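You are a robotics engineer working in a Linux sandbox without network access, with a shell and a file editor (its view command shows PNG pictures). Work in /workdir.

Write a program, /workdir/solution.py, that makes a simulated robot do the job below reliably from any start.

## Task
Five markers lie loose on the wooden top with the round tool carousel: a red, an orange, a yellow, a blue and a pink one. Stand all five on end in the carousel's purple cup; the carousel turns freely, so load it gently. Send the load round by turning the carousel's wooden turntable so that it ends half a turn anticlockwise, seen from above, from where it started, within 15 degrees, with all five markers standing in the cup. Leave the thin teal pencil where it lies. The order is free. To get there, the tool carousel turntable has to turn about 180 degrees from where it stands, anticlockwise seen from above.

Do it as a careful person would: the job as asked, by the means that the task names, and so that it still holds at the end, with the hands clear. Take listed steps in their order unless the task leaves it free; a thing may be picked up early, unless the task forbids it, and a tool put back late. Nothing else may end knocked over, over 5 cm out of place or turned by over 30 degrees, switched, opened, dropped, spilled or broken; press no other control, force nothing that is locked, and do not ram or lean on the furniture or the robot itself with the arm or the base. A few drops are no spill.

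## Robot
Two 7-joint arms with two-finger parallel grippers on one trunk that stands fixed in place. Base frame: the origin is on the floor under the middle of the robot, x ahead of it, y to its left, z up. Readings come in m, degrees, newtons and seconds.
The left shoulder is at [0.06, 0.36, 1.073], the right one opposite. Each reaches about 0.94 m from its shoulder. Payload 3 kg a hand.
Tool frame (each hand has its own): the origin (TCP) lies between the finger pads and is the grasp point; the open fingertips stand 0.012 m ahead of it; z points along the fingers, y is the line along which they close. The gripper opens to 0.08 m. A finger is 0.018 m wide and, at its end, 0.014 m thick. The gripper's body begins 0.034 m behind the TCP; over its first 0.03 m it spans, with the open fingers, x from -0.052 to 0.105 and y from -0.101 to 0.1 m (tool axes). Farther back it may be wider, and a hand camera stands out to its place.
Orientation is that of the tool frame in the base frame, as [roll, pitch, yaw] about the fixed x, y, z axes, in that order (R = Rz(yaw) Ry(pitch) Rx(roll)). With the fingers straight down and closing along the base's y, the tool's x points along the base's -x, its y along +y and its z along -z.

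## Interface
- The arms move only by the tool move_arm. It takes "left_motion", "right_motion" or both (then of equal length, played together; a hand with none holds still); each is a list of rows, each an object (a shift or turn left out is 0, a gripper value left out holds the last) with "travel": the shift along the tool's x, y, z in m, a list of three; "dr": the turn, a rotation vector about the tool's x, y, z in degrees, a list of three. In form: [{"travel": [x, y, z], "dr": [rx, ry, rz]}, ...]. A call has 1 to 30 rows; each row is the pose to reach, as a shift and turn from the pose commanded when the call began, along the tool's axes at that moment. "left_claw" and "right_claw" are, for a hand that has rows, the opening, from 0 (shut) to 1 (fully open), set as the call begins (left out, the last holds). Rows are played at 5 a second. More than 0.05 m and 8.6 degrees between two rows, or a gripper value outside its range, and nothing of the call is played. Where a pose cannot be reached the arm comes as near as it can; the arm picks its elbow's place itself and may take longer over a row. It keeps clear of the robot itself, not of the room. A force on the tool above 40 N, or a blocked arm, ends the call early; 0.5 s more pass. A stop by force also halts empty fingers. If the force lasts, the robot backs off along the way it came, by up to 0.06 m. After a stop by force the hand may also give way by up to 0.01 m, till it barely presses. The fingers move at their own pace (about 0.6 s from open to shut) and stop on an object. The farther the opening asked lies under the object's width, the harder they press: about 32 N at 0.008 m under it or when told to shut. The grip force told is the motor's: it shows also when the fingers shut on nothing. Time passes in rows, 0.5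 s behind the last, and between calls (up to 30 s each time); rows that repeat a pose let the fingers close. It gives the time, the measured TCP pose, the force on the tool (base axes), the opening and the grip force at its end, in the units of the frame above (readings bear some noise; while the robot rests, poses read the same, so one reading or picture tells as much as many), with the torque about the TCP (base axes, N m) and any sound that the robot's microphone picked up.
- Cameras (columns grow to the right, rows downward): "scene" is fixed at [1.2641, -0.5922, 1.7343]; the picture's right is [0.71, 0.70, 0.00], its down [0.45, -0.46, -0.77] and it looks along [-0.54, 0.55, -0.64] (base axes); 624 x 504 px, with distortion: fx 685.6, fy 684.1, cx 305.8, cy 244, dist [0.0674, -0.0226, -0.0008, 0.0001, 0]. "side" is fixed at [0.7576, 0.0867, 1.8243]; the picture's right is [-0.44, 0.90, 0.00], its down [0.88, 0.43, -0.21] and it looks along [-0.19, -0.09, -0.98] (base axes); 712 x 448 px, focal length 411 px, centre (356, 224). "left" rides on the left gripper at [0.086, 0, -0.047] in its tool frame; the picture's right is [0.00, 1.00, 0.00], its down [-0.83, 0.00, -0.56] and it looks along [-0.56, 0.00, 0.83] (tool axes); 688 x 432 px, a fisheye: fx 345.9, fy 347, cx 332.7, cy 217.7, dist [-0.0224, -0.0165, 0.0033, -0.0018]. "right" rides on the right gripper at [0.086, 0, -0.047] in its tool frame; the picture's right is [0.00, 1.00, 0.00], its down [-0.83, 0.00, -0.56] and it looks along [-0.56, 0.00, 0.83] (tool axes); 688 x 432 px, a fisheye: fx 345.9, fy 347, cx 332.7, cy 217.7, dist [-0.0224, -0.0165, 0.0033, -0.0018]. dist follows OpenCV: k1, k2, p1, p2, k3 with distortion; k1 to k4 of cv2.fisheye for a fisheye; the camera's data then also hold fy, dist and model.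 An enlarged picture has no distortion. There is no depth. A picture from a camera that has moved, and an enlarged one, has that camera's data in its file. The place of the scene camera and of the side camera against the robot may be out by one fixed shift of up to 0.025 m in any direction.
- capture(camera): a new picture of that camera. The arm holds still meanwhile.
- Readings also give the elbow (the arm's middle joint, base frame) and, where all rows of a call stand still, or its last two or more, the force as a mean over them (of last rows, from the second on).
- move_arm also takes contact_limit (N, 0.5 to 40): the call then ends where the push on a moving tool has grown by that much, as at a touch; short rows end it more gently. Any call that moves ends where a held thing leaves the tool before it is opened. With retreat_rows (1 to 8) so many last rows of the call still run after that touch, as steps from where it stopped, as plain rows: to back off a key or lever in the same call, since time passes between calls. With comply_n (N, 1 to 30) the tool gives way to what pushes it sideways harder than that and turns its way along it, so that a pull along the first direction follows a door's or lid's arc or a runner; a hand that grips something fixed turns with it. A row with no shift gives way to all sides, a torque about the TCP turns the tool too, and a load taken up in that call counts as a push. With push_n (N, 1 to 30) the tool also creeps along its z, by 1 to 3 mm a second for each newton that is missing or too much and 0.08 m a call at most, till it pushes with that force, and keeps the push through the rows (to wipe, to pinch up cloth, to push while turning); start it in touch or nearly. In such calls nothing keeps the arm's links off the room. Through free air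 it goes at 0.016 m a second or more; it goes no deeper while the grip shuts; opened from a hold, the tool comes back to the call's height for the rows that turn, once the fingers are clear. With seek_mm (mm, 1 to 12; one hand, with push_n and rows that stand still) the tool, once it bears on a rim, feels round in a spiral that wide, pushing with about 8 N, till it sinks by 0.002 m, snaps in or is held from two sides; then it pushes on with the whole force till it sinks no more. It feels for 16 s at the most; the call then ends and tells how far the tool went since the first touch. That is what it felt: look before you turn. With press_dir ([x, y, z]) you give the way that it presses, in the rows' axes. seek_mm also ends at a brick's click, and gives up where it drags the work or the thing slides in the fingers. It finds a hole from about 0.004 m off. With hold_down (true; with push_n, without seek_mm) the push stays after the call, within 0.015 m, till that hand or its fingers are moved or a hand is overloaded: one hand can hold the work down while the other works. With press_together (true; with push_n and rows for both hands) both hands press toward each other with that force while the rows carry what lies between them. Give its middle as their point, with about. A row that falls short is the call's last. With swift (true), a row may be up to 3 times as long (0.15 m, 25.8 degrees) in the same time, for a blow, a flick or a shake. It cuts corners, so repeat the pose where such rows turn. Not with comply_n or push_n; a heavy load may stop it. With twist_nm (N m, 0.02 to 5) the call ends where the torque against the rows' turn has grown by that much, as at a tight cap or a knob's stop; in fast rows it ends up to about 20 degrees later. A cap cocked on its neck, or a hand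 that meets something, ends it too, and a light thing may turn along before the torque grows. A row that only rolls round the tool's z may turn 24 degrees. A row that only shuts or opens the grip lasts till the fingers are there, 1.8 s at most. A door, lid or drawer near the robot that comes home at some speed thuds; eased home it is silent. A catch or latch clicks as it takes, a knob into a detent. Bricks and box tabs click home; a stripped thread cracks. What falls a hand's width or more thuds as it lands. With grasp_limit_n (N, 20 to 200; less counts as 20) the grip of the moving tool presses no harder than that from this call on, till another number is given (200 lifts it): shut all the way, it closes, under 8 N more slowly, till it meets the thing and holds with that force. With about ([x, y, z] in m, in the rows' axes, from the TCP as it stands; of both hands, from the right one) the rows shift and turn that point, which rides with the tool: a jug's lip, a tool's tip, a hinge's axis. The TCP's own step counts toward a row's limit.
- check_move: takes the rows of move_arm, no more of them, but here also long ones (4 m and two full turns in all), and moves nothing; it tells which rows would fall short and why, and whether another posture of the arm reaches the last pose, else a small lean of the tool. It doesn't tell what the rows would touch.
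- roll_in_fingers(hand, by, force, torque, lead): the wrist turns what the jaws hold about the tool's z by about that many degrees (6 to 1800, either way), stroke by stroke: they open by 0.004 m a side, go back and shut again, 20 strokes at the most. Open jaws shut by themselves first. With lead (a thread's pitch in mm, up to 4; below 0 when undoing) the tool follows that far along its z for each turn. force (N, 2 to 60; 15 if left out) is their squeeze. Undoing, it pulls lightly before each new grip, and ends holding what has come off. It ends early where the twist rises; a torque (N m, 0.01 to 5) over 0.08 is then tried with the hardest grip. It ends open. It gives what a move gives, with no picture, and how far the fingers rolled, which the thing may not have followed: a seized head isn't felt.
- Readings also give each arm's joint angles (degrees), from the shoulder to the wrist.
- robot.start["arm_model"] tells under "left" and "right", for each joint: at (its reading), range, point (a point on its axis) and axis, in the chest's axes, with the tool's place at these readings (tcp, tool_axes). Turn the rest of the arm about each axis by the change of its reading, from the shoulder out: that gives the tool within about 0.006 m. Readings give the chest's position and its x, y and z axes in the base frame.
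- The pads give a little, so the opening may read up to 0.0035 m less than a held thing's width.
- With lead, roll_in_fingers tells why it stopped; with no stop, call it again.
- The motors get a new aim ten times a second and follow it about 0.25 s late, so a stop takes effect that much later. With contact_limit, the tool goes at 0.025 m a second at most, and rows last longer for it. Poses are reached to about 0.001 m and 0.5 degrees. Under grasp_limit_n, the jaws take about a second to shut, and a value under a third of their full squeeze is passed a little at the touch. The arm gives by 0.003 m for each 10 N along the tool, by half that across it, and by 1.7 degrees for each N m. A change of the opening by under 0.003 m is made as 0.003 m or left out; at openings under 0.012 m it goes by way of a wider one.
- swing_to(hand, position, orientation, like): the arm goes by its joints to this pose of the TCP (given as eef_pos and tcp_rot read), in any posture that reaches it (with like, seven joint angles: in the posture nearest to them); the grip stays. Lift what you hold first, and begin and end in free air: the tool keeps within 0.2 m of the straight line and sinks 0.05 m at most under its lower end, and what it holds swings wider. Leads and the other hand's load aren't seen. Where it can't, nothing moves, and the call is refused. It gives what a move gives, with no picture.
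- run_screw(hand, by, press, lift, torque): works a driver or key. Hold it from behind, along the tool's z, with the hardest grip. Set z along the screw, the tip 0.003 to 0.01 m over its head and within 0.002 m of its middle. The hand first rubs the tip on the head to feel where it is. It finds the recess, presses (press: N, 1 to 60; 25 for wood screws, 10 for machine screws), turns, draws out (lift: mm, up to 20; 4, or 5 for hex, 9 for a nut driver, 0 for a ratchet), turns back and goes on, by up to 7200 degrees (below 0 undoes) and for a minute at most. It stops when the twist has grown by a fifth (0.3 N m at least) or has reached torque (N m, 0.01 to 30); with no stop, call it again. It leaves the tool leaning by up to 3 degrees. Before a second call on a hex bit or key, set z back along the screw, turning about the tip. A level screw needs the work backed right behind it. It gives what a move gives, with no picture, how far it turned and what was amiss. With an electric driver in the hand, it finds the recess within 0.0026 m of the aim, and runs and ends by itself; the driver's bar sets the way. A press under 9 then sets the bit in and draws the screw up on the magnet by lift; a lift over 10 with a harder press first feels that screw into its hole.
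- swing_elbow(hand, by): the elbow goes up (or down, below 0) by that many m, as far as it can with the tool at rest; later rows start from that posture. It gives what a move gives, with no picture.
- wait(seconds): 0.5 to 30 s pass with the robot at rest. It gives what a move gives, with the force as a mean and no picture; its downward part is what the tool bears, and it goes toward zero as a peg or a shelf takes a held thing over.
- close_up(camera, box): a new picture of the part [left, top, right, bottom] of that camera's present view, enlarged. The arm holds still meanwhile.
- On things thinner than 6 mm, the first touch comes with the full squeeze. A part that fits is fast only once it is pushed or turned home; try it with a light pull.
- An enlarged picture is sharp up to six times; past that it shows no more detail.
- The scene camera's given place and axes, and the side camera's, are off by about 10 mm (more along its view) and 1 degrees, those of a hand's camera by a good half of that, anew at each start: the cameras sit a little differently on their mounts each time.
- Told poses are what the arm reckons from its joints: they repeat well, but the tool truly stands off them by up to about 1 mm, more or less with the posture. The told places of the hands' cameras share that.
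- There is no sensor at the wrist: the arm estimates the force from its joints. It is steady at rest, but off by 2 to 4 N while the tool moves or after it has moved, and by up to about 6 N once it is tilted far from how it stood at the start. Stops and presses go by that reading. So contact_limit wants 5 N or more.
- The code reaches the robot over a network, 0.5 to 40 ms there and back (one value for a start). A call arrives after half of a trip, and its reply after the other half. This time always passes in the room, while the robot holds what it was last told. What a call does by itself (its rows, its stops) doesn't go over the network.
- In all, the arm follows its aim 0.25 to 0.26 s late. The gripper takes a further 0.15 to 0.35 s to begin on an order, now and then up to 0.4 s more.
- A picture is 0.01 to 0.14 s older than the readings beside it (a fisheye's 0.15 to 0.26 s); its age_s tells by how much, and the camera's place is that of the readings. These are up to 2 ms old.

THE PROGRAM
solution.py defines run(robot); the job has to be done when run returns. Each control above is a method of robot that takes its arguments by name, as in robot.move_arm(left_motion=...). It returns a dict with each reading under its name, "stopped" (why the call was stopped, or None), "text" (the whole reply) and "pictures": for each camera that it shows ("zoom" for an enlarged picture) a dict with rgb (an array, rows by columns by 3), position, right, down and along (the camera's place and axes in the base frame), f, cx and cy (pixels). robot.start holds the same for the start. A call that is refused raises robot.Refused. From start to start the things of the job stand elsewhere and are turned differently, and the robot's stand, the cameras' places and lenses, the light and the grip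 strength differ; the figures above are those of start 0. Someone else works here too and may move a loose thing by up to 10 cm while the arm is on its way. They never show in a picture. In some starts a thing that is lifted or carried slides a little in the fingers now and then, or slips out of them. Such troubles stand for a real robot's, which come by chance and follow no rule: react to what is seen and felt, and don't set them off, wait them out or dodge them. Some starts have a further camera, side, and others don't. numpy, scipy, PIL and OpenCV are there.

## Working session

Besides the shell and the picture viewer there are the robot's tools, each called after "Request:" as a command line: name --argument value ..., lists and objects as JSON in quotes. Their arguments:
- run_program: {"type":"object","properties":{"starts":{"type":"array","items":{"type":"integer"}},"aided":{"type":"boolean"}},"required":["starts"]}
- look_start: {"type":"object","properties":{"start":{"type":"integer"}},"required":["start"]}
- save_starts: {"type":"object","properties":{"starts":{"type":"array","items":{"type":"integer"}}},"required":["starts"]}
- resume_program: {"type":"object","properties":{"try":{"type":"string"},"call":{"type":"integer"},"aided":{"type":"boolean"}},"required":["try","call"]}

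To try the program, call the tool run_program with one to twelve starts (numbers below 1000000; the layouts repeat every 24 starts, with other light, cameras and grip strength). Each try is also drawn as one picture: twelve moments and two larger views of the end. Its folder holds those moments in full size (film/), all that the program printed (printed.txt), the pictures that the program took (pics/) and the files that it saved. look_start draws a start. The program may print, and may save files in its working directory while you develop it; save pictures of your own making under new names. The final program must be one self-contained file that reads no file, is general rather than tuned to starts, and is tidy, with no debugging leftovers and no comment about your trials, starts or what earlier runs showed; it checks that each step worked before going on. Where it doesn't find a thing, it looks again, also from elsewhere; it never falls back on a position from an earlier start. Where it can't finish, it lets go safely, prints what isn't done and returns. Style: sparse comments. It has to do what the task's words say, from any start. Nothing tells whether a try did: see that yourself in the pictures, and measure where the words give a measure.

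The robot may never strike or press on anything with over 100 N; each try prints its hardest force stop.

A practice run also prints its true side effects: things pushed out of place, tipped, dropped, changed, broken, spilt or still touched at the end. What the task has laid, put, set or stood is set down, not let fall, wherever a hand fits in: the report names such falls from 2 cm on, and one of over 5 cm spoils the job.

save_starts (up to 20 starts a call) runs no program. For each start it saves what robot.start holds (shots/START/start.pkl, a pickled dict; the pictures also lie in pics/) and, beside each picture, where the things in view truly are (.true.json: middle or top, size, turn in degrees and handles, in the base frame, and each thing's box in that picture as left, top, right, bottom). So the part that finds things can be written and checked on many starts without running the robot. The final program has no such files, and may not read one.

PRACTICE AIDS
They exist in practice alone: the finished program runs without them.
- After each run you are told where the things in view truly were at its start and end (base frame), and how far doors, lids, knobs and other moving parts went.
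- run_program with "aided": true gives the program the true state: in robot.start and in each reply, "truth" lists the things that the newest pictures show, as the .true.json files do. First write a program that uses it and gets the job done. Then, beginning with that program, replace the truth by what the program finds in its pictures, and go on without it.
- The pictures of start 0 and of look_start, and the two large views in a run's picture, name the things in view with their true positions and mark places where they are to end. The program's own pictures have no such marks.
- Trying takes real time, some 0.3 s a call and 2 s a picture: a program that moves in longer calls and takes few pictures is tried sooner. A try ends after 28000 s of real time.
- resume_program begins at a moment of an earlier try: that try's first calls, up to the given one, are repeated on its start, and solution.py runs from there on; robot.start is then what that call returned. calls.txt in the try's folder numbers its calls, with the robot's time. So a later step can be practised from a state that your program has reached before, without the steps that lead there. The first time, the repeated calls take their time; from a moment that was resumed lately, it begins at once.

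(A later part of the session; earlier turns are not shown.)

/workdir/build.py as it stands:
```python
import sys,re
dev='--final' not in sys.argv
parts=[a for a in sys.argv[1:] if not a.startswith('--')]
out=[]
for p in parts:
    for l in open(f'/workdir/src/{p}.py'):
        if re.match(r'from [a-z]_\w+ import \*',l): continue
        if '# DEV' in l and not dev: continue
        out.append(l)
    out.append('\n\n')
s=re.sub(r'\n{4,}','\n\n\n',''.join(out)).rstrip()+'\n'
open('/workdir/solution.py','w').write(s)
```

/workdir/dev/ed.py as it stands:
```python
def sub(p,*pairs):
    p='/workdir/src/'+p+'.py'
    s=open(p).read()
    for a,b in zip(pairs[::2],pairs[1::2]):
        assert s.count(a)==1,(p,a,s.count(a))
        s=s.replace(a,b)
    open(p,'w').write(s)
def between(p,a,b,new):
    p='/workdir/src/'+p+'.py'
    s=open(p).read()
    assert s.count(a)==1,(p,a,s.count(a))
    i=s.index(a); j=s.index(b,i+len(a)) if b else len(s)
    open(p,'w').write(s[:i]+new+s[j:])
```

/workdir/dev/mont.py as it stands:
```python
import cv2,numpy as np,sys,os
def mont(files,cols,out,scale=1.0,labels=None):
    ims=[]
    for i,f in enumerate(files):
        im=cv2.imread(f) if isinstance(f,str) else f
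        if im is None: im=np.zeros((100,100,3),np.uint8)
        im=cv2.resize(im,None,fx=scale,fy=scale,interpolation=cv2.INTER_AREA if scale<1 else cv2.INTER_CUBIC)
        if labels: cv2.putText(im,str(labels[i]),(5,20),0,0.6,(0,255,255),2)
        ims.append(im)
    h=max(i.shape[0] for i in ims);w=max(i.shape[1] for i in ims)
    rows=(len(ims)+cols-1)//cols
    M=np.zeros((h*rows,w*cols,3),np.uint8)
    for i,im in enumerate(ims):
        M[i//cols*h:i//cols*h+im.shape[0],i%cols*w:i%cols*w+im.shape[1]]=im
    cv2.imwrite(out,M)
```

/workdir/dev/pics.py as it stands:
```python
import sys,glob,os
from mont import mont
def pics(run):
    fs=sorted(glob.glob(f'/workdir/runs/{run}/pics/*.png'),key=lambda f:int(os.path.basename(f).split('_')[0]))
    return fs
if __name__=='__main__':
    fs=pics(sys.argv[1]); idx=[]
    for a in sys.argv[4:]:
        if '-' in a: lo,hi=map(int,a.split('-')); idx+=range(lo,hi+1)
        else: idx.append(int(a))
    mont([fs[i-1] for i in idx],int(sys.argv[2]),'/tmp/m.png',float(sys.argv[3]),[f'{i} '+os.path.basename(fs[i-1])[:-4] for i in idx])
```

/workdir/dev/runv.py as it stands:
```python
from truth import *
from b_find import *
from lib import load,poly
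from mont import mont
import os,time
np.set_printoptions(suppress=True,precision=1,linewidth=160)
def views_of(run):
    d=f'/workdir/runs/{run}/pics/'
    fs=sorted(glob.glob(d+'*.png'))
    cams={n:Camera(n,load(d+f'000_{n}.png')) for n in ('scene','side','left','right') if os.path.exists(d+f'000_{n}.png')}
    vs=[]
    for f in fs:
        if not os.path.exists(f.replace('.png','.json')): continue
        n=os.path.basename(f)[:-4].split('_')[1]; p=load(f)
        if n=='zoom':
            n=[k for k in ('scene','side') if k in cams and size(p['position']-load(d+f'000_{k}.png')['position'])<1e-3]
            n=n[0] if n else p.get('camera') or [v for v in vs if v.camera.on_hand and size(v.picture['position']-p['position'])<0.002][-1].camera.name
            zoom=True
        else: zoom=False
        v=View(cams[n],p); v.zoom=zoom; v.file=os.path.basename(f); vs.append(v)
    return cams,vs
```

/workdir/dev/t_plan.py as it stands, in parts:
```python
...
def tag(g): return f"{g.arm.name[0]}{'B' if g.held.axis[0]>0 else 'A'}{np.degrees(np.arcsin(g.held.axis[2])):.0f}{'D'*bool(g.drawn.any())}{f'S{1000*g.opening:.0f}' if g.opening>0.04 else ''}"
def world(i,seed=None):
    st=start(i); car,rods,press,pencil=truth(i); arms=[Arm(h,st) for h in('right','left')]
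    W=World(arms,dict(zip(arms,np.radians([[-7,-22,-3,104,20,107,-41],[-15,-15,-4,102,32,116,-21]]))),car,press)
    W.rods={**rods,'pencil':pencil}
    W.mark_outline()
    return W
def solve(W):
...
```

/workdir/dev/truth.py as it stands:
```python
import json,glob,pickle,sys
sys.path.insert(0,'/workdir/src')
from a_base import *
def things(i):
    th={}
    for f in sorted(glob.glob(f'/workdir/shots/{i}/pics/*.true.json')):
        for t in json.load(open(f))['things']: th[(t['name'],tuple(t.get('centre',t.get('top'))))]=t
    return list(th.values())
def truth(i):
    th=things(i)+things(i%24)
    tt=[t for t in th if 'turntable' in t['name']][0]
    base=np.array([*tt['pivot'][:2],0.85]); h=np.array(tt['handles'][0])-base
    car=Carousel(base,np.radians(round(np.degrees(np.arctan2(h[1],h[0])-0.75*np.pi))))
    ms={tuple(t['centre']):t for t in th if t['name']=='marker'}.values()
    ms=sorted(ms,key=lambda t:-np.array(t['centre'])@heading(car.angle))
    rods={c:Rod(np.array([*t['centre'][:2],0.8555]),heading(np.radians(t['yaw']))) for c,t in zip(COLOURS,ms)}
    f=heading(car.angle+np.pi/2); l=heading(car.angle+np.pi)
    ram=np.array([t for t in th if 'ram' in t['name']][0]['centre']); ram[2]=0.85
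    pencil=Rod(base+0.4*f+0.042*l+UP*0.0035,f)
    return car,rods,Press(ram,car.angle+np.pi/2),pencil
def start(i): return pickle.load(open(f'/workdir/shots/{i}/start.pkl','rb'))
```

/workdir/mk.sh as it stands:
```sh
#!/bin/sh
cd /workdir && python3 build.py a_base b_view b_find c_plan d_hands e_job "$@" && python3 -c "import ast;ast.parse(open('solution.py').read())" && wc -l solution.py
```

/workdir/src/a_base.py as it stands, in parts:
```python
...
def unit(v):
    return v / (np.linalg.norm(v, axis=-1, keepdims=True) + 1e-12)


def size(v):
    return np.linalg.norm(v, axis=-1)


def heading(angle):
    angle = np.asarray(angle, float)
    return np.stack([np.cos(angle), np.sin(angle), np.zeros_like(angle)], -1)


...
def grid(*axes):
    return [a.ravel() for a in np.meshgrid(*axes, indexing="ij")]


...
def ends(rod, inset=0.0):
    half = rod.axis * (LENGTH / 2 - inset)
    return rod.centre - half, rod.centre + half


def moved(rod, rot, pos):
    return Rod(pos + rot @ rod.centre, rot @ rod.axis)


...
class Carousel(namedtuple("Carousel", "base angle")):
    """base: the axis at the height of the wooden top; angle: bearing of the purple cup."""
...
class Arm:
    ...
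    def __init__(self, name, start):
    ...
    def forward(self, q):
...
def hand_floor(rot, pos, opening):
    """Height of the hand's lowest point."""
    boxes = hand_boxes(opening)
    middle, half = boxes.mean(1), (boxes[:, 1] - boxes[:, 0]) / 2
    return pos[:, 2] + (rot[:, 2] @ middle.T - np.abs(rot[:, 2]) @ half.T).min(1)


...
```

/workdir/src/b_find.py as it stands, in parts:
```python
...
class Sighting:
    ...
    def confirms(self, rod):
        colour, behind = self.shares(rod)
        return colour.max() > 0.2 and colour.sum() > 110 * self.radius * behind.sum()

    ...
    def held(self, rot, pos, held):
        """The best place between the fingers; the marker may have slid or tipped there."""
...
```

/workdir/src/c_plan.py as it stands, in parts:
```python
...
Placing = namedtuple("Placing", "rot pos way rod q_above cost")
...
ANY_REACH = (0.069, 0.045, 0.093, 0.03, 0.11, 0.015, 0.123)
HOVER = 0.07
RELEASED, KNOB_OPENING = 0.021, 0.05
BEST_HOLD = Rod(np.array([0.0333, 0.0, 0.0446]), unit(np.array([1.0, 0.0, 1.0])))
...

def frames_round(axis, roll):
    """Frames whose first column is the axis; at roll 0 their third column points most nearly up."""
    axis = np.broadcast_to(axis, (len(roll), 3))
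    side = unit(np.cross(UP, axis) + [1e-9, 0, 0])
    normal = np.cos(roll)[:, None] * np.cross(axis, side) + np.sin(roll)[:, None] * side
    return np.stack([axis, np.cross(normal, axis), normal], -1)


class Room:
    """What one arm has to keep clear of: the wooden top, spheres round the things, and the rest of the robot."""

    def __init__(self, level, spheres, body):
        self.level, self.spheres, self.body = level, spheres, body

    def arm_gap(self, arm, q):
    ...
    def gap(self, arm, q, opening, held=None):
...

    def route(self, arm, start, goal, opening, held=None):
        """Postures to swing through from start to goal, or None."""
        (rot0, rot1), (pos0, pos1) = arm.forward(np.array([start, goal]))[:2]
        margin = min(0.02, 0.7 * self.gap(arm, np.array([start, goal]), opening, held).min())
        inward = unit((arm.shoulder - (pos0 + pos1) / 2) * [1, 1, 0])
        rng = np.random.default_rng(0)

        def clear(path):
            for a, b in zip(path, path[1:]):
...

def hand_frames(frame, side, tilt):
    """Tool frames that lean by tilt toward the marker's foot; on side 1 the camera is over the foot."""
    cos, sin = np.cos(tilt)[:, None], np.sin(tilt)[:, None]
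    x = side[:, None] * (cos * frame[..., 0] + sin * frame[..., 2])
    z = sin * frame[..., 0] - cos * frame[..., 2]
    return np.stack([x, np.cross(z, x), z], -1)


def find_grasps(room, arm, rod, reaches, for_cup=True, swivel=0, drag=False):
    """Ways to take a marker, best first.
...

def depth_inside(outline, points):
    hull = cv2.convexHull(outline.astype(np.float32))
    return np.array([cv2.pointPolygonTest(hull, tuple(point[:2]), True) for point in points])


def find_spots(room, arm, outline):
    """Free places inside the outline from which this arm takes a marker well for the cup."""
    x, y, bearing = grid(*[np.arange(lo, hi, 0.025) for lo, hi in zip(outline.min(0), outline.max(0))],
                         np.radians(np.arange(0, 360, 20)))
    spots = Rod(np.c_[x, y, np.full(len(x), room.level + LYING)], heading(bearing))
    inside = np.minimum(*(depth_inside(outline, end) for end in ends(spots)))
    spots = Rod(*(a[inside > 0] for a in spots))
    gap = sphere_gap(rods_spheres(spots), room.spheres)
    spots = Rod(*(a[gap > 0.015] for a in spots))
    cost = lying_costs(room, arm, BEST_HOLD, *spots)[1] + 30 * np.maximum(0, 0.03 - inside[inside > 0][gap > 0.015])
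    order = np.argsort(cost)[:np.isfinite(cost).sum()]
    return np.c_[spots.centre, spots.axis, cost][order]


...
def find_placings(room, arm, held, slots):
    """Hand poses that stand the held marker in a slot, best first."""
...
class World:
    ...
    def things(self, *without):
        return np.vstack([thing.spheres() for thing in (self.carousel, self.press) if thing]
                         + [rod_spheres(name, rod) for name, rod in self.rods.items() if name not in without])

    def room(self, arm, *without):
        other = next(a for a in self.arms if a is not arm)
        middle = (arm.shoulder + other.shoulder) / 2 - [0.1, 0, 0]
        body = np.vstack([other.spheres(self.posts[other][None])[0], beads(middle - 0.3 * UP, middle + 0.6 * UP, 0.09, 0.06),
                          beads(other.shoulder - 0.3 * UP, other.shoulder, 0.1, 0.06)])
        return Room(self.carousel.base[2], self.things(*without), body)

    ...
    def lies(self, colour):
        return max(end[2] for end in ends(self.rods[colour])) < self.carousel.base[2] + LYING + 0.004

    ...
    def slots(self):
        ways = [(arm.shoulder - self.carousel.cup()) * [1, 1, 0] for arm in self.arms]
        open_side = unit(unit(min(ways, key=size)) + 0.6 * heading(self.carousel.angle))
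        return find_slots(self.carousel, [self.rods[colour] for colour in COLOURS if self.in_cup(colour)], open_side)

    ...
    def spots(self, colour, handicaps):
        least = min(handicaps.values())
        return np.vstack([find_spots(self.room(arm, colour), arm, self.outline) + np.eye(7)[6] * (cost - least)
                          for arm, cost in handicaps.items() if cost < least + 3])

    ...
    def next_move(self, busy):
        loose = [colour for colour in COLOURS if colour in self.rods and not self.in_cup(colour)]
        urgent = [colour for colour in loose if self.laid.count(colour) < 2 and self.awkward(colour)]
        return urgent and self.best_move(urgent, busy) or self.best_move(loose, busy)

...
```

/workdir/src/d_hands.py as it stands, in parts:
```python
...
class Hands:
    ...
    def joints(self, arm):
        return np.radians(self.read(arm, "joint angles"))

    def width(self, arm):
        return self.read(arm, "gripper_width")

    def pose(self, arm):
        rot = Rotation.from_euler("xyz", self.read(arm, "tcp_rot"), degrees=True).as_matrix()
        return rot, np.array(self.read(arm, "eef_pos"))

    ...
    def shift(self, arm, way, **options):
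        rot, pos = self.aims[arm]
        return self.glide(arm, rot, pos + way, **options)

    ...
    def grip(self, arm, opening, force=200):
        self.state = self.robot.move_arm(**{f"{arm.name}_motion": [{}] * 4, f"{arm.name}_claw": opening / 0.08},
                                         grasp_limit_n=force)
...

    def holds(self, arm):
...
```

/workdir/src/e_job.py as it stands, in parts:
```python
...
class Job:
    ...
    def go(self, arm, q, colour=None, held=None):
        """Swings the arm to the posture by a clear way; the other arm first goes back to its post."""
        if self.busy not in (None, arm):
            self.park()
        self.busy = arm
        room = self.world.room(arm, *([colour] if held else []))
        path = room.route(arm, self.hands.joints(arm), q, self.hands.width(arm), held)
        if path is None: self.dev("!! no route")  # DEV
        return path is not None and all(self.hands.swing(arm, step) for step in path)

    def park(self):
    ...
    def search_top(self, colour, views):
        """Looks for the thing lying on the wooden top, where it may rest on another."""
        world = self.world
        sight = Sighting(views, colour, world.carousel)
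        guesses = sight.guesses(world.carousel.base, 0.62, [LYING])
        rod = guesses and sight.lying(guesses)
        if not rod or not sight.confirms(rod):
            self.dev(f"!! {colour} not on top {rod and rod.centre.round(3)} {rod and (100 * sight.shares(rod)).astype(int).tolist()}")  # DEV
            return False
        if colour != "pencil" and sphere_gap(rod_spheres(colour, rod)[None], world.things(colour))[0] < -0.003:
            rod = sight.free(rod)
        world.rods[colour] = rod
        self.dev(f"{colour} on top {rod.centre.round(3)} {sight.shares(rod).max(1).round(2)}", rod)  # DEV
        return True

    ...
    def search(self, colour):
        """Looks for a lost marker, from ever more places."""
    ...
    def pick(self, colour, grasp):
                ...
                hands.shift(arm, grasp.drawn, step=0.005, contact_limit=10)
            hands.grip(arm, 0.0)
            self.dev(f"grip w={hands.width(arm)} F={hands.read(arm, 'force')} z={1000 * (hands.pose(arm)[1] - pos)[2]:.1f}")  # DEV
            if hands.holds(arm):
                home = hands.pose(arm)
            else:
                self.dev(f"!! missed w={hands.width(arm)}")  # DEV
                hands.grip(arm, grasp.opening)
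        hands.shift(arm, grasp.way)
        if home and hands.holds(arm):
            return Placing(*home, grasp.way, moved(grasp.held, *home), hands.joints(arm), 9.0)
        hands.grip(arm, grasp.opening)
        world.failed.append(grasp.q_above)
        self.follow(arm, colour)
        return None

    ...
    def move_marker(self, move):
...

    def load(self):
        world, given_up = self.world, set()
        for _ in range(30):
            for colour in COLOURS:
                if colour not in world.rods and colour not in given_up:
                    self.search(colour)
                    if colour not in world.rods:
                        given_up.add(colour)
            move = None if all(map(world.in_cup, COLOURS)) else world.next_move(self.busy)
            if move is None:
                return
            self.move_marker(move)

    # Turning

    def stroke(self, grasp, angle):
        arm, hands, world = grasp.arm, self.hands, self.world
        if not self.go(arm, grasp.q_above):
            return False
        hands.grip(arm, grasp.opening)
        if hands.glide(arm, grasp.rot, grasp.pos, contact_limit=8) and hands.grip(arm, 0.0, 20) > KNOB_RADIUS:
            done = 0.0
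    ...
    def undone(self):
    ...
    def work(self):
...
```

```bash
cd /workdir && cat > solution.py <<'EOF'
import numpy as np
def run(robot):
    s = robot.start
    print(s["right_eef_pos"], s["right_tcp_rot"])
    from scipy.spatial.transform import Rotation as R
    rot = R.from_euler("xyz", s["right_tcp_rot"], degrees=True).as_matrix()
    def go(way, n):
        rows = [{"travel": (np.array(way) @ rot * (1 - np.cos(np.pi * (i + 1) / n)) / 2).tolist()} for i in range(n)]
        r = robot.move_arm(right_motion=rows)
        print(r["t"], way, r["right_gripper_width"], r["stopped"], r["right_eef_pos"])
        return r["stopped"]
    for way, n in (([0, 0, 0.1], 20), ([-0.08, 0, 0.05], 20), ([0.08, 0, -0.05], 20), ([-0.08, 0, 0.05], 4), ([0.08, 0, -0.05], 4), ([-0.08, 0, 0.05], 4), ([0.08, 0, -0.05], 4)):
        if go(way, n):
            break
    r = robot.close_up(camera="scene", box=[200, 250, 500, 500])
    print([ (t["centre"]) for t in r["truth"] if t["name"] == "marker"])
EOF
python3 dev/pics.py 012_start2 4 0.5 0-8 2>&1 | tail -1; ls runs/012_start2/pics
```

```text
IndexError: list index out of range
082_zoom.json
082_zoom.png
085_zoom.json
085_zoom.png
087_zoom.json
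087_zoom.png
090_zoom.json
090_zoom.png
```

Request:
resume_program --try "011_start2" --call 65 --aided true

```text
start 2: the program ran to its end; ended at 135 s after 8 calls; force stops 0; side effects: marker is still touched; picture: runs/013_start2/film.png
truly, at the start (base frame, m): marker middle [0.837, -0.132, 0.856], turned 167.0 degrees; empty carousel cup top [0.602, -0.06, 0.88], turned 0.0 degrees; marker middle [0.803, -0.033, 0.856], turned 167.0 degrees; marker middle [0.812, 0.01, 0.856], turned 180.0 degrees; marker middle [0.81, 0.106, 0.856], turned -102.0 degrees; marker middle [0.921, 0.163, 0.856], turned -22.0 degrees; tool carousel turntable middle [0.603, 0.009, 0.892], turned to 0.0 degrees (shut 0.0, open 360.0); eyelet press lever middle [0.759, 0.314, 1.143], turned to -0.0 degrees (shut 0.0, open 80.0); eyelet press ram middle [0.72, 0.35, 0.968], slid to -0.0 (shut -0.001, open 0.036); leather tag middle [0.61, 0.475, 0.851], turned -91.0 degrees; leather tag middle [0.675, 0.475, 0.851], turned -92.0 degrees; leather tag middle [0.74, 0.476, 0.851], turned -92.0 degrees
truly, at the end (base frame, m): marker middle [0.838, -0.132, 1.026], turned 166.0 degrees; empty carousel cup top [0.602, -0.06, 0.88], turned 0.0 degrees; marker middle [0.803, -0.033, 0.856], turned 167.0 degrees; marker middle [0.812, 0.01, 0.856], turned 180.0 degrees; marker middle [0.809, 0.106, 0.856], turned -100.0 degrees; marker middle [0.833, 0.279, 0.856], turned 23.0 degrees; tool carousel turntable middle [0.603, 0.009, 0.892], turned to 0.0 degrees (shut 0.0, open 360.0); colored pencil middle [1.002, 0.05, 0.853], turned 180.0 degrees; tracing drawer middle [0.955, -0.04, 0.738], slid to 0.0 (shut 0.0, open 0.256); eyelet press lever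 middle [0.759, 0.314, 1.143], turned to -0.0 degrees (shut 0.0, open 80.0); reds drawer middle [0.505, -0.04, 0.738], slid to 0.0 (shut 0.0, open 0.256); eyelet press ram middle [0.72, 0.35, 0.968], slid to -0.0 (shut -0.001, open 0.036)
truly, parts that move: tool carousel turntable turns from 0 (shut) to 360 (open) degrees: 0 at the start, 0 to 0 on the way, 0 at the end; eyelet press lever turns from 0 (shut) to 80 (open) degrees: -0 at the start, -0 to -0 on the way, -0 at the end; eyelet press ram slides from -1 (shut) to 36 (open) mm: -0 at the start, -0 to -0 on the way, -0 at the end; tracing drawer slides from 0 (shut) to 256 (open) mm: 0 at the start, 0 to 0 on the way, 0 at the end; reds drawer slides from 0 (shut) to 256 (open) mm: 0 at the start, 0 to 0 on the way, 0 at the end; prints drawer slides from 0 (shut) to 256 (open) mm: 0 at the start, 0 to 0 on the way, 0 at the end; yellows drawer slides from 0 (shut) to 256 (open) mm: 0 at the start, 0 to 0 on the way, 0 at the end
[0.785, -0.1195, 0.9336] [179.9, -8.9, -13.9]
120.3 [0, 0, 0.1] 0.0119 None [0.7845, -0.1197, 1.0336]
124.8 [-0.08, 0, 0.05] 0.0119 None [0.7052, -0.1196, 1.0834]
129.3 [0.08, 0, -0.05] 0.0119 None [0.7849, -0.1188, 1.0334]
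130.6 [-0.08, 0, 0.05] 0.0119 None [0.7043, -0.1193, 1.0831]
132.0 [0.08, 0, -0.05] 0.0119 None [0.785, -0.1187, 1.0332]
133.4 [-0.08, 0, 0.05] 0.0119 None [0.7044, -0.1187, 1.0834]
134.8 [0.08, 0, -0.05] 0.0119 None [0.7853, -0.1194, 1.0344]
[[0.838, -0.132, 1.026], [0.803, -0.033, 0.856], [0.812, 0.01, 0.856], [0.809, 0.106, 0.856], [0.833, 0.279, 0.856]]
```

```bash
cd /workdir && cat dev/runl.py dev/t_plan.py dev/pics.py; ls runs/011_start2/pics | head -40; cat runs/013_start2/calls.txt | tail -12
```

```text
from runv import *
from pics import pics
def replay(run):
    """log entries, cameras, views (1-based by picture count)"""
    log=pickle.load(open(f'/workdir/runs/{run}/log.pkl','rb'))
    fs=pics(run); d=os.path.dirname(fs[0])+'/'
    cams={n:Camera(n,load(d+f'000_{n}.png')) for n in ('scene','side','left','right') if os.path.exists(d+f'000_{n}.png')}
    for n,c in cams.items(): c.error=log[-1][4][n]
    names=[];last={}
    for f in fs:
        n=os.path.basename(f)[:-4].split('_')[1]; pos=np.array(json.load(open(f.replace('.png','.json')))['position'])
        if n=='zoom': n=min(last,key=lambda k:size(last[k]-pos))
        else: last[n]=pos
        names.append(n)
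    def view(i):
        v=View(cams[names[i-1]],load(fs[i-1])); v.file=os.path.basename(fs[i-1])[:-4]; v.i=i; return v
    return log,cams,view
def outline(im,v,rod,col=(0,255,0),r=RADIUS):
    a,b=ends(rod); ac=unit(np.cross(rod.axis,unit(rod.centre-v.eye)))*r
    P=np.vstack([np.linspace(a+ac,b+ac,8),np.linspace(b-ac,a-ac,8)]); px=v.project(P)
    if (px>-5e3).all(): cv2.polylines(im,[(px*16).astype(np.int32)],True,col,1,cv2.LINE_AA,4)
def crop(im,v,c,r,n=300):
    p=v.project(c); h=max(20,v.picture['f']*r/size(v.eye-c)); M=np.array([[n/2/h,0,n/2-p[0]*n/2/h],[0,n/2/h,n/2-p[1]*n/2/h]])
    return cv2.warpAffine(im,M,(n,n),flags=cv2.INTER_CUBIC)
def bgr(v): return np.ascontiguousarray(v.picture['rgb'][...,::-1]).astype(np.uint8)
from truth import *
from c_plan import *
import time
def tag(g): return f"{g.arm.name[0]}{'B' if g.held.axis[0]>0 else 'A'}{np.degrees(np.arcsin(g.held.axis[2])):.0f}{'D'*bool(g.drawn.any())}{f'S{1000*g.opening:.0f}' if g.opening>0.04 else ''}"
def world(i,seed=None):
    st=start(i); car,rods,press,pencil=truth(i); arms=[Arm(h,st) for h in('right','left')]
    W=World(arms,dict(zip(arms,np.radians([[-7,-22,-3,104,20,107,-41],[-15,-15,-4,102,32,116,-21]]))),car,press)
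    W.rods={**rods,'pencil':pencil}
    W.mark_outline()
    return W
def solve(W):
    out=[]; busy=None; worst=0
    while not all(map(W.in_cup,COLOURS)) and len(out)<14:
        c,g,direct,cost=W.next_move(busy) or (None,)*4
        if c is None: out.append('STUCK '+str([c for c in COLOURS if not W.in_cup(c)])); break
        room=W.room(g.arm,c); slots=W.slots(); busy=g.arm
        if direct: p=find_placings(room,g.arm,g.held,slots)[0]
        else: p=find_layings(room,g.arm,g.held,W.spots(c,W.handicaps(slots)),Rod(W.rods[c].centre,g.rot@g.held.axis))[0]; W.laid.append(c)
        rt=room.route(g.arm,g.q_above,p.q_above,0.012,g.held)
        s=f"{c[:2]}:{tag(g)} {g.cost:.1f}/{p.cost:.1f}{chr(64)+str(round(np.degrees(np.arctan2(-p.rod.axis[1],-p.rod.axis[0]))%360)) if direct else str()} r{len(rt) if rt else 'X'}"
        out.append(s if direct else f'[{s}]'); W.rods[c]=p.rod
    return out
if __name__=='__main__':
  for i in map(int,sys.argv[1:]):
    t0=time.time(); out=solve(world(i))
    print(i,f'{time.time()-t0:.0f}s',' '.join(out),flush=True)
import sys,glob,os
from mont import mont
def pics(run):
    fs=sorted(glob.glob(f'/workdir/runs/{run}/pics/*.png'),key=lambda f:int(os.path.basename(f).split('_')[0]))
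    return fs
if __name__=='__main__':
    fs=pics(sys.argv[1]); idx=[]
    for a in sys.argv[4:]:
        if '-' in a: lo,hi=map(int,a.split('-')); idx+=range(lo,hi+1)
        else: idx.append(int(a))
    mont([fs[i-1] for i in idx],int(sys.argv[2]),'/tmp/m.png',float(sys.argv[3]),[f'{i} '+os.path.basename(fs[i-1])[:-4] for i in idx])
000_left.json
000_left.png
000_right.json
000_right.png
000_scene.json
000_scene.png
000_side.json
000_side.png
006_scene.json
006_scene.png
007_right.json
007_right.png
008_left.json
008_left.png
009_side.json
009_side.png
012_right.json
012_right.png
015_right.json
015_right.png
018_right.json
018_right.png
025_right.json
025_right.png
027_left.json
027_left.png
030_left.json
030_left.png
032_left.json
032_left.png
040_left.json
040_left.png
041_zoom.json
041_zoom.png
042_zoom.json
042_zoom.png
051_left.json
051_left.png
067_left.json
067_left.png
62 110.1 s move_arm
63 112.2 s move_arm
64 114.2 s move_arm
65 115.5 s move_arm
66 120.3 s move_arm
67 124.8 s move_arm
68 129.3 s move_arm
69 130.6 s move_arm
70 132.0 s move_arm
71 133.4 s move_arm
72 134.8 s move_arm
73 134.8 s close_up
```

View /workdir/runs/012_start2/pics/082_zoom.png

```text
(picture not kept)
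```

```bash
cd /workdir/dev && export OMP_NUM_THREADS=1 && cat > t_slip.py <<'EOF'
from t_plan import *
import pickle
log=pickle.load(open('/workdir/runs/011_start2/log.pkl','rb'))
e=[x for x in log if x[1].startswith('== red')][0]
W=world(2); W.rods={k:Rod(*v) for k,v in e[2].items()}; W.carousel=Carousel(*e[3])
arm=W.arms[0]; room=W.room(arm,'red')
g=[g for g in find_grasps(room,arm,W.rods['red'],[0.015,0.025]) if tag(g)=='rB9'][0]
now=np.radians([-7.5, 50.5, 39.3, 75.0, -40.2, 60.0, -127.8])
p=min(find_placings(room,arm,g.held,W.slots()),key=lambda p:p.cost+0.08*size(p.q_above-now))
path=room.route(arm,now,p.q_above,0.012,g.held)
print(g.held,(p.rod.centre-W.carousel.cup()))
for q in path:
    rot,pos=(a[0] for a in arm.forward(q[None])[:2]); print(pos.round(4).tolist(),Rotation.from_matrix(rot).as_euler('xyz',degrees=True).round(2).tolist(),np.degrees(q).round(1).tolist())
for q in np.linspace(now,path[-1],8):
    rot,pos=(a[0] for a in arm.forward(q[None])[:2]); print(np.round(ends(moved(g.held,rot,pos)),3).tolist())
EOF
python3 t_slip.py
```

```text
Rod(centre=array([5.21046059e-02, 1.58074338e-17, 1.62169396e-02]), axis=array([9.87688341e-01, 2.44430599e-17, 1.56434465e-01])) [0.01608044 0.01652601 0.10146717]
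[0.706, -0.083, 1.0436] [176.04, 33.65, -47.41] [2.2, 48.2, 23.9, 54.6, 11.8, 96.6, -112.8]
[0.6272, -0.046, 1.1534] [147.34, 77.17, -91.33] [3.8, 30.0, 8.3, 83.4, 67.7, 102.9, -109.9]
[[0.77, -0.116, 0.926], [0.904, -0.15, 0.926]]
[[0.735, -0.117, 0.925], [0.858, -0.171, 0.896]]
[[0.7, -0.109, 0.935], [0.805, -0.179, 0.878]]
[[0.67, -0.095, 0.957], [0.751, -0.171, 0.875]]
[[0.647, -0.077, 0.992], [0.701, -0.15, 0.888]]
[[0.632, -0.058, 1.039], [0.661, -0.118, 0.919]]
[[0.625, -0.043, 1.099], [0.631, -0.083, 0.967]]
[[0.625, -0.038, 1.168], [0.613, -0.05, 1.031]]
```

```bash
cd /workdir && cat > solution.py <<'EOF'
import numpy as np
def run(robot):
    a = ([0.785, -0.1195, 0.9336], [179.9, -8.9, -13.9], [-7.5, 50.5, 39.3, 75.0, -40.2, 60.0, -127.8])
    b = ([0.706, -0.083, 1.0436], [176.04, 33.65, -47.41], [2.2, 48.2, 23.9, 54.6, 11.8, 96.6, -112.8])
    c = ([0.6272, -0.046, 1.1534], [147.34, 77.17, -91.33], [3.8, 30.0, 8.3, 83.4, 67.7, 102.9, -109.9])
    for p in (b, c, b, a, b, c, b, a):
        r = robot.swing_to(hand="right", position=p[0], orientation=p[1], like=p[2])
        print(r["t"], p[0], r["right_gripper_width"], r["stopped"], r["right_eef_pos"], r["text"][:300] if r["stopped"] else "")
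        if r["stopped"]:
            break
    for i in range(4):
        r = robot.capture(camera="scene")
        print(r.get("t"), [ (t["centre"]) for t in r["truth"] if t["name"] == "marker"])
        robot.wait(seconds=0.5)
EOF
```

```text
(no output)
```

Request:
resume_program --try "011_start2" --call 65 --aided true

```text
start 2: the program ran to its end; ended at 136 s after 16 calls; force stops 0; side effects: marker is still touched; picture: runs/014_start2/film.png
truly, at the start (base frame, m): marker middle [0.837, -0.132, 0.856], turned 167.0 degrees; empty carousel cup top [0.602, -0.06, 0.88], turned 0.0 degrees; marker middle [0.803, -0.033, 0.856], turned 167.0 degrees; marker middle [0.812, 0.01, 0.856], turned 180.0 degrees; marker middle [0.81, 0.106, 0.856], turned -102.0 degrees; marker middle [0.921, 0.163, 0.856], turned -22.0 degrees; tool carousel turntable middle [0.603, 0.009, 0.892], turned to 0.0 degrees (shut 0.0, open 360.0); eyelet press lever middle [0.759, 0.314, 1.143], turned to -0.0 degrees (shut 0.0, open 80.0); eyelet press ram middle [0.72, 0.35, 0.968], slid to -0.0 (shut -0.001, open 0.036); leather tag middle [0.61, 0.475, 0.851], turned -91.0 degrees; leather tag middle [0.675, 0.475, 0.851], turned -92.0 degrees; leather tag middle [0.74, 0.476, 0.851], turned -92.0 degrees
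truly, at the end (base frame, m): marker middle [0.837, -0.133, 0.925], turned 166.0 degrees; empty carousel cup top [0.602, -0.06, 0.88], turned 0.0 degrees; marker middle [0.803, -0.033, 0.856], turned 167.0 degrees; marker middle [0.812, 0.01, 0.856], turned 180.0 degrees; marker middle [0.809, 0.106, 0.856], turned -100.0 degrees; marker middle [0.833, 0.279, 0.856], turned 23.0 degrees; tool carousel turntable middle [0.603, 0.009, 0.892], turned to 0.0 degrees (shut 0.0, open 360.0); tracing drawer middle [0.955, -0.04, 0.738], slid to 0.0 (shut 0.0, open 0.256); colored pencil middle [1.002, 0.05, 0.853], turned 180.0 degrees; reds drawer middle [0.505, -0.04, 0.738], slid to 0.0 (shut 0.0, open 0.256); eyelet press lever middle [0.759, 0.314, 1.143], turned to -0.0 degrees (shut 0.0, open 80.0); prints drawer middle [0.955, -0.04, 0.624], slid to 0.0 (shut 0.0, open 0.256); yellows drawer middle [0.505, -0.04, 0.624], slid to 0.0 (shut 0.0, open 0.256); eyelet press ram middle [0.72, 0.35, 0.968], slid to -0.0 (shut -0.001, open 0.036); teaspoon middle [1.03, 0.26, 0.857], turned 180.0 degrees
truly, parts that move: tool carousel turntable turns from 0 (shut) to 360 (open) degrees: 0 at the start, 0 to 0 on the way, 0 at the end; eyelet press lever turns from 0 (shut) to 80 (open) degrees: -0 at the start, -0 to -0 on the way, -0 at the end; eyelet press ram slides from -1 (shut) to 36 (open) mm: -0 at the start, -0 to -0 on the way, -0 at the end; tracing drawer slides from 0 (shut) to 256 (open) mm: 0 at the start, 0 to 0 on the way, 0 at the end; reds drawer slides from 0 (shut) to 256 (open) mm: 0 at the start, 0 to 0 on the way, 0 at the end; prints drawer slides from 0 (shut) to 256 (open) mm: 0 at the start, 0 to 0 on the way, 0 at the end; yellows drawer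 slides from 0 (shut) to 256 (open) mm: 0 at the start, 0 to 0 on the way, 0 at the end
117.5 [0.706, -0.083, 1.0436] 0.0119 None [0.7059, -0.0829, 1.0438] 
119.5 [0.6272, -0.046, 1.1534] 0.0119 None [0.6269, -0.0458, 1.1535] 
121.5 [0.706, -0.083, 1.0436] 0.0119 None [0.7062, -0.0833, 1.0431] 
123.4 [0.785, -0.1195, 0.9336] 0.0119 None [0.7853, -0.1201, 0.9334] 
125.3 [0.706, -0.083, 1.0436] 0.0119 None [0.7055, -0.0832, 1.0439] 
127.3 [0.6272, -0.046, 1.1534] 0.0119 None [0.6274, -0.0459, 1.1539] 
129.3 [0.706, -0.083, 1.0436] 0.0119 None [0.7058, -0.083, 1.0431] 
131.4 [0.785, -0.1195, 0.9336] 0.0119 None [0.7851, -0.1196, 0.9338] 
None [[0.838, -0.133, 0.925], [0.803, -0.033, 0.856], [0.812, 0.01, 0.856], [0.809, 0.106, 0.856], [0.833, 0.279, 0.856]]
None [[0.837, -0.133, 0.925], [0.803, -0.033, 0.856], [0.812, 0.01, 0.856], [0.809, 0.106, 0.856], [0.833, 0.279, 0.856]]
None [[0.837, -0.133, 0.925], [0.803, -0.033, 0.856], [0.812, 0.01, 0.856], [0.809, 0.106, 0.856], [0.833, 0.279, 0.856]]
None [[0.837, -0.133, 0.925], [0.803, -0.033, 0.856], [0.812, 0.01, 0.856], [0.809, 0.106, 0.856], [0.833, 0.279, 0.856]]
```

```bash
cd /workdir/dev && cat > /tmp/e1.py <<'EOF'
import sys; sys.path.insert(0,'/workdir/dev')
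from ed import *
sub('c_plan',
'''    def __init__(self, level, spheres, body):
        self.level, self.spheres, self.body = level, spheres, body
''','''    def __init__(self, level, spheres, body, outline=None):
        self.level, self.spheres, self.body, self.outline = level, spheres, body, outline
''',
'''Room(self.carousel.base[2], self.things(*without), body)''','''Room(self.carousel.base[2], self.things(*without), body, self.outline)''')
between('c_plan','    def route(self','def hand_frames','''    def inland(self, arm, q, held):
        """How far inside the known outline of the wooden top the held marker is."""
        rot, pos = arm.forward(q)[:2]
        return depth_inside(self.outline, pos + rot @ held.centre)

    def inroad(self, arm, q, held):
        """A level step that brings a marker, lifted a little, away from the edge of the wooden top."""
        length, bearing = grid([0.0, 0.05, 0.09], np.radians(range(0, 360, 30)))
        steps, q = length[:, None] * heading(bearing), np.tile(q, (len(length), 1))
        (rot, pos), free = arm.forward(q)[:2], np.ones(len(q), bool)
        for way in (0.25 * steps, 0.5 * steps, 0.75 * steps, steps, steps + UP * HOVER / 3, steps + UP * (HOVER - SKIM)):
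            q, good = arm.solve(rot, pos + way, q)
            free &= good & (self.gap(arm, q, 2 * RADIUS, held) > 0.006)
        return steps[np.where(free | (length == 0), self.inland(arm, q, held).clip(None, 0.08) - 0.3 * length, -1).argmax()]

    def route(self, arm, start, goal, opening, held=None):
        """Postures to swing through from start to goal, or None. A load stays over the top where it can."""
        both = np.array([start, goal])
        pos0, pos1 = arm.forward(both)[1]
        margin = min(0.02, 0.7 * self.gap(arm, both, opening, held).min())
        back = unit((arm.shoulder - (pos0 + pos1) / 2) * [1, 1, 0])

        def clear(path, depth):
            for a, b in zip(path, path[1:]):
                q = np.linspace(a, b, 4 + int(np.abs(b - a).max() / 0.05))
                pos = arm.forward(q)[1]
                stray = size(pos - np.linspace(pos[0], pos[-1], len(q))).max()
                if stray > (0.15 if held is None else 0.05) or pos[:, 2].min() < min(pos[0, 2], pos[-1, 2]) - 0.035:
                    return False
                if depth is not None and self.inland(arm, q, held).min() < depth:
                    return False
                if self.gap(arm, q, opening, held).min() < margin:
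                    return False
            return True

        def paths(detours):
            yield [start, goal]
            for detour, shares in itertools.product(detours, ([0.5], [0.25, 0.75], [0.05, 0.35, 0.65, 0.95])):
                share = np.array(shares)[:, None]
                q = start + share * (goal - start)
                yield [start, *arm.solve(arm.forward(q)[0], pos0 + share * (pos1 - pos0) + detour, q, 10)[0], goal]

        detours = [UP * lift + back * step for lift, step in
                   ((0, 0), (0.04, 0), (0.08, 0), (0.14, 0), (0.06, 0.08), (0.22, 0), (0.14, 0.1), (0.25, 0.2))]
        tries = [(detours + list(np.random.default_rng(0).normal(0, 0.1, (25, 3)) + UP * 0.12), None)]
        if held is not None:
            inward = unit(np.r_[self.outline.mean(0) - (pos0 + pos1)[:2] / 2, 0])
            detours = [UP * lift + inward * step for lift in (0, 0.04, 0.08) for step in (0, 0.04)]
            tries.insert(0, (detours, min(0.05, self.inland(arm, both, held).min()) - 0.015))
        return next((path[1:] for detours, depth in tries for path in paths(detours) if clear(path, depth)), None)


''')
sub('c_plan','HOVER = 0.07\n','SKIM, HOVER = 0.025, 0.07\n',
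'''def depth_inside(outline, points):
    hull = cv2.convexHull(outline.astype(np.float32))
    return np.array([cv2.pointPolygonTest(hull, tuple(point[:2]), True) for point in points])


''','',
'''def frames_round(axis, roll):''','''def depth_inside(outline, points):
    hull = cv2.convexHull(outline.astype(np.float32))
    return np.array([cv2.pointPolygonTest(hull, tuple(point[:2]), True) for point in points])


def frames_round(axis, roll):''',
'''def find_spots(room, arm, outline):
    """Free places inside the outline from which this arm takes a marker well for the cup."""
''','''def find_spots(room, arm):
    """Free places on the wooden top from which this arm takes a marker well for the cup."""
    outline = room.outline
''',
'find_spots(self.room(arm, colour), arm, self.outline)','find_spots(self.room(arm, colour), arm)')
sub('e_job',
'''        hands.shift(arm, grasp.way)
        if home and hands.holds(arm):
            return Placing(*home, grasp.way, moved(grasp.held, *home), hands.joints(arm), 9.0)
''','''        way = grasp.way
        if home and world.lies(colour) and depth_inside(world.outline, [rod.centre]) < 0.06 and hands.shift(arm, UP * SKIM):
            step, way = world.room(arm, colour).inroad(arm, hands.joints(arm), grasp.held), way - UP * SKIM
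            self.dev(f"inroad {step.round(2)}")  # DEV
            if step.any():
                hands.shift(arm, step, step=0.015)
        hands.shift(arm, way)
        if home and hands.holds(arm):
            return Placing(*home, grasp.way, moved(grasp.held, *home), grasp.q_above, 9.0)
''',
'''        if not rod or not sight.confirms(rod):
''','''        if not rod or not sight.confirms(rod) or np.sort(sight.shares(rod)[0])[-2:].sum() < 0.5:
''')
between('e_job','    def load(self):','    # Turning','''    def load(self):
        world, searches = self.world, dict.fromkeys(COLOURS, 0)
        for _ in range(30):
            for colour in COLOURS:
                if colour not in world.rods and searches[colour] < 6:
                    self.search(colour)
                    searches[colour] += 1 if colour in world.rods else 6
            move = None if all(map(world.in_cup, COLOURS)) else world.next_move(self.busy)
            if move is None:
                return
            self.move_marker(move)

''')
between('e_job','def run(robot):',None,'''    def let_go(self):
        """Sets down what the hand still holds, right where it is, and takes the hand away."""
        arm, hands = self.busy, self.hands
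        if arm is None:
            return
        if hands.holds(arm):
            rot, pos = hands.pose(arm)
            drop = hand_floor(rot[None], pos[None], 2 * RADIUS)[0] - self.world.carousel.base[2]
            hands.shift(arm, -UP * drop, step=0.01, contact_limit=6)
        hands.grip(arm, min(0.08, hands.width(arm) + 0.01))
        hands.shift(arm, UP * 0.12, contact_limit=10)


def run(robot):
    job = Job(robot)
    try:
        job.work()
    except Exception as trouble:
        import traceback; traceback.print_exc()  # DEV
        print(f"Stopped: {trouble!r}")
        job.let_go()
    print("Not done: " + "; ".join(job.undone()) if job.undone() else "Done.")
''')
sub('e_job','''        self.park()


    def let_go''','''        self.park()

    def let_go''')
EOF
python3 /tmp/e1.py && cd /workdir && ./mk.sh && cd dev && export OMP_NUM_THREADS=1 && python3 t_slip.py && python3 t_plan.py 2 3
```

```text
1675 solution.py
Rod(centre=array([5.21046059e-02, 1.58074338e-17, 1.62169396e-02]), axis=array([9.87688341e-01, 2.44430599e-17, 1.56434465e-01])) [0.01608044 0.01652601 0.10146717]
[0.7454, -0.1014, 0.9886] [179.83, 12.18, -31.19] [-0.0, 49.1, 31.3, 61.5, -13.5, 81.8, -122.8]
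[0.6666, -0.0645, 1.0985] [168.35, 55.41, -64.24] [1.3, 40.0, 16.5, 66.2, 40.1, 99.9, -107.4]
[0.6272, -0.046, 1.1534] [147.34, 77.17, -91.33] [3.8, 30.0, 8.3, 83.4, 67.7, 102.9, -109.9]
[[0.77, -0.116, 0.926], [0.904, -0.15, 0.926]]
[[0.735, -0.117, 0.925], [0.858, -0.171, 0.896]]
[[0.7, -0.109, 0.935], [0.805, -0.179, 0.878]]
[[0.67, -0.095, 0.957], [0.751, -0.171, 0.875]]
[[0.647, -0.077, 0.992], [0.701, -0.15, 0.888]]
[[0.632, -0.058, 1.039], [0.661, -0.118, 0.919]]
[[0.625, -0.043, 1.099], [0.631, -0.083, 0.967]]
[[0.625, -0.038, 1.168], [0.613, -0.05, 1.031]]
2 23s re:rB9 0.9/0.1@46 r3 [or:rA18DS80 0.2/1.5 r1] or:rB45 0.1/0.7@334 r2 bl:lA9 0.9/0.5@118 r5 [ye:lB45DS80 1.4/1.6 r1] ye:lA27 0.4/0.6@190 r3 pi:lA9 1.1/0.5@300 r2
3 19s re:rB36 0.4/0.0@46 r3 or:rA9 0.8/0.7@334 r2 [ye:rB45DS80 1.3/0.4 r1] ye:rB45 0.1/0.7@118 r5 bl:rB18 1.2/0.6@190 r5 [pi:rA18S48 0.5/0.5 r2] pi:rB45 0.1/0.1@262 r2
```

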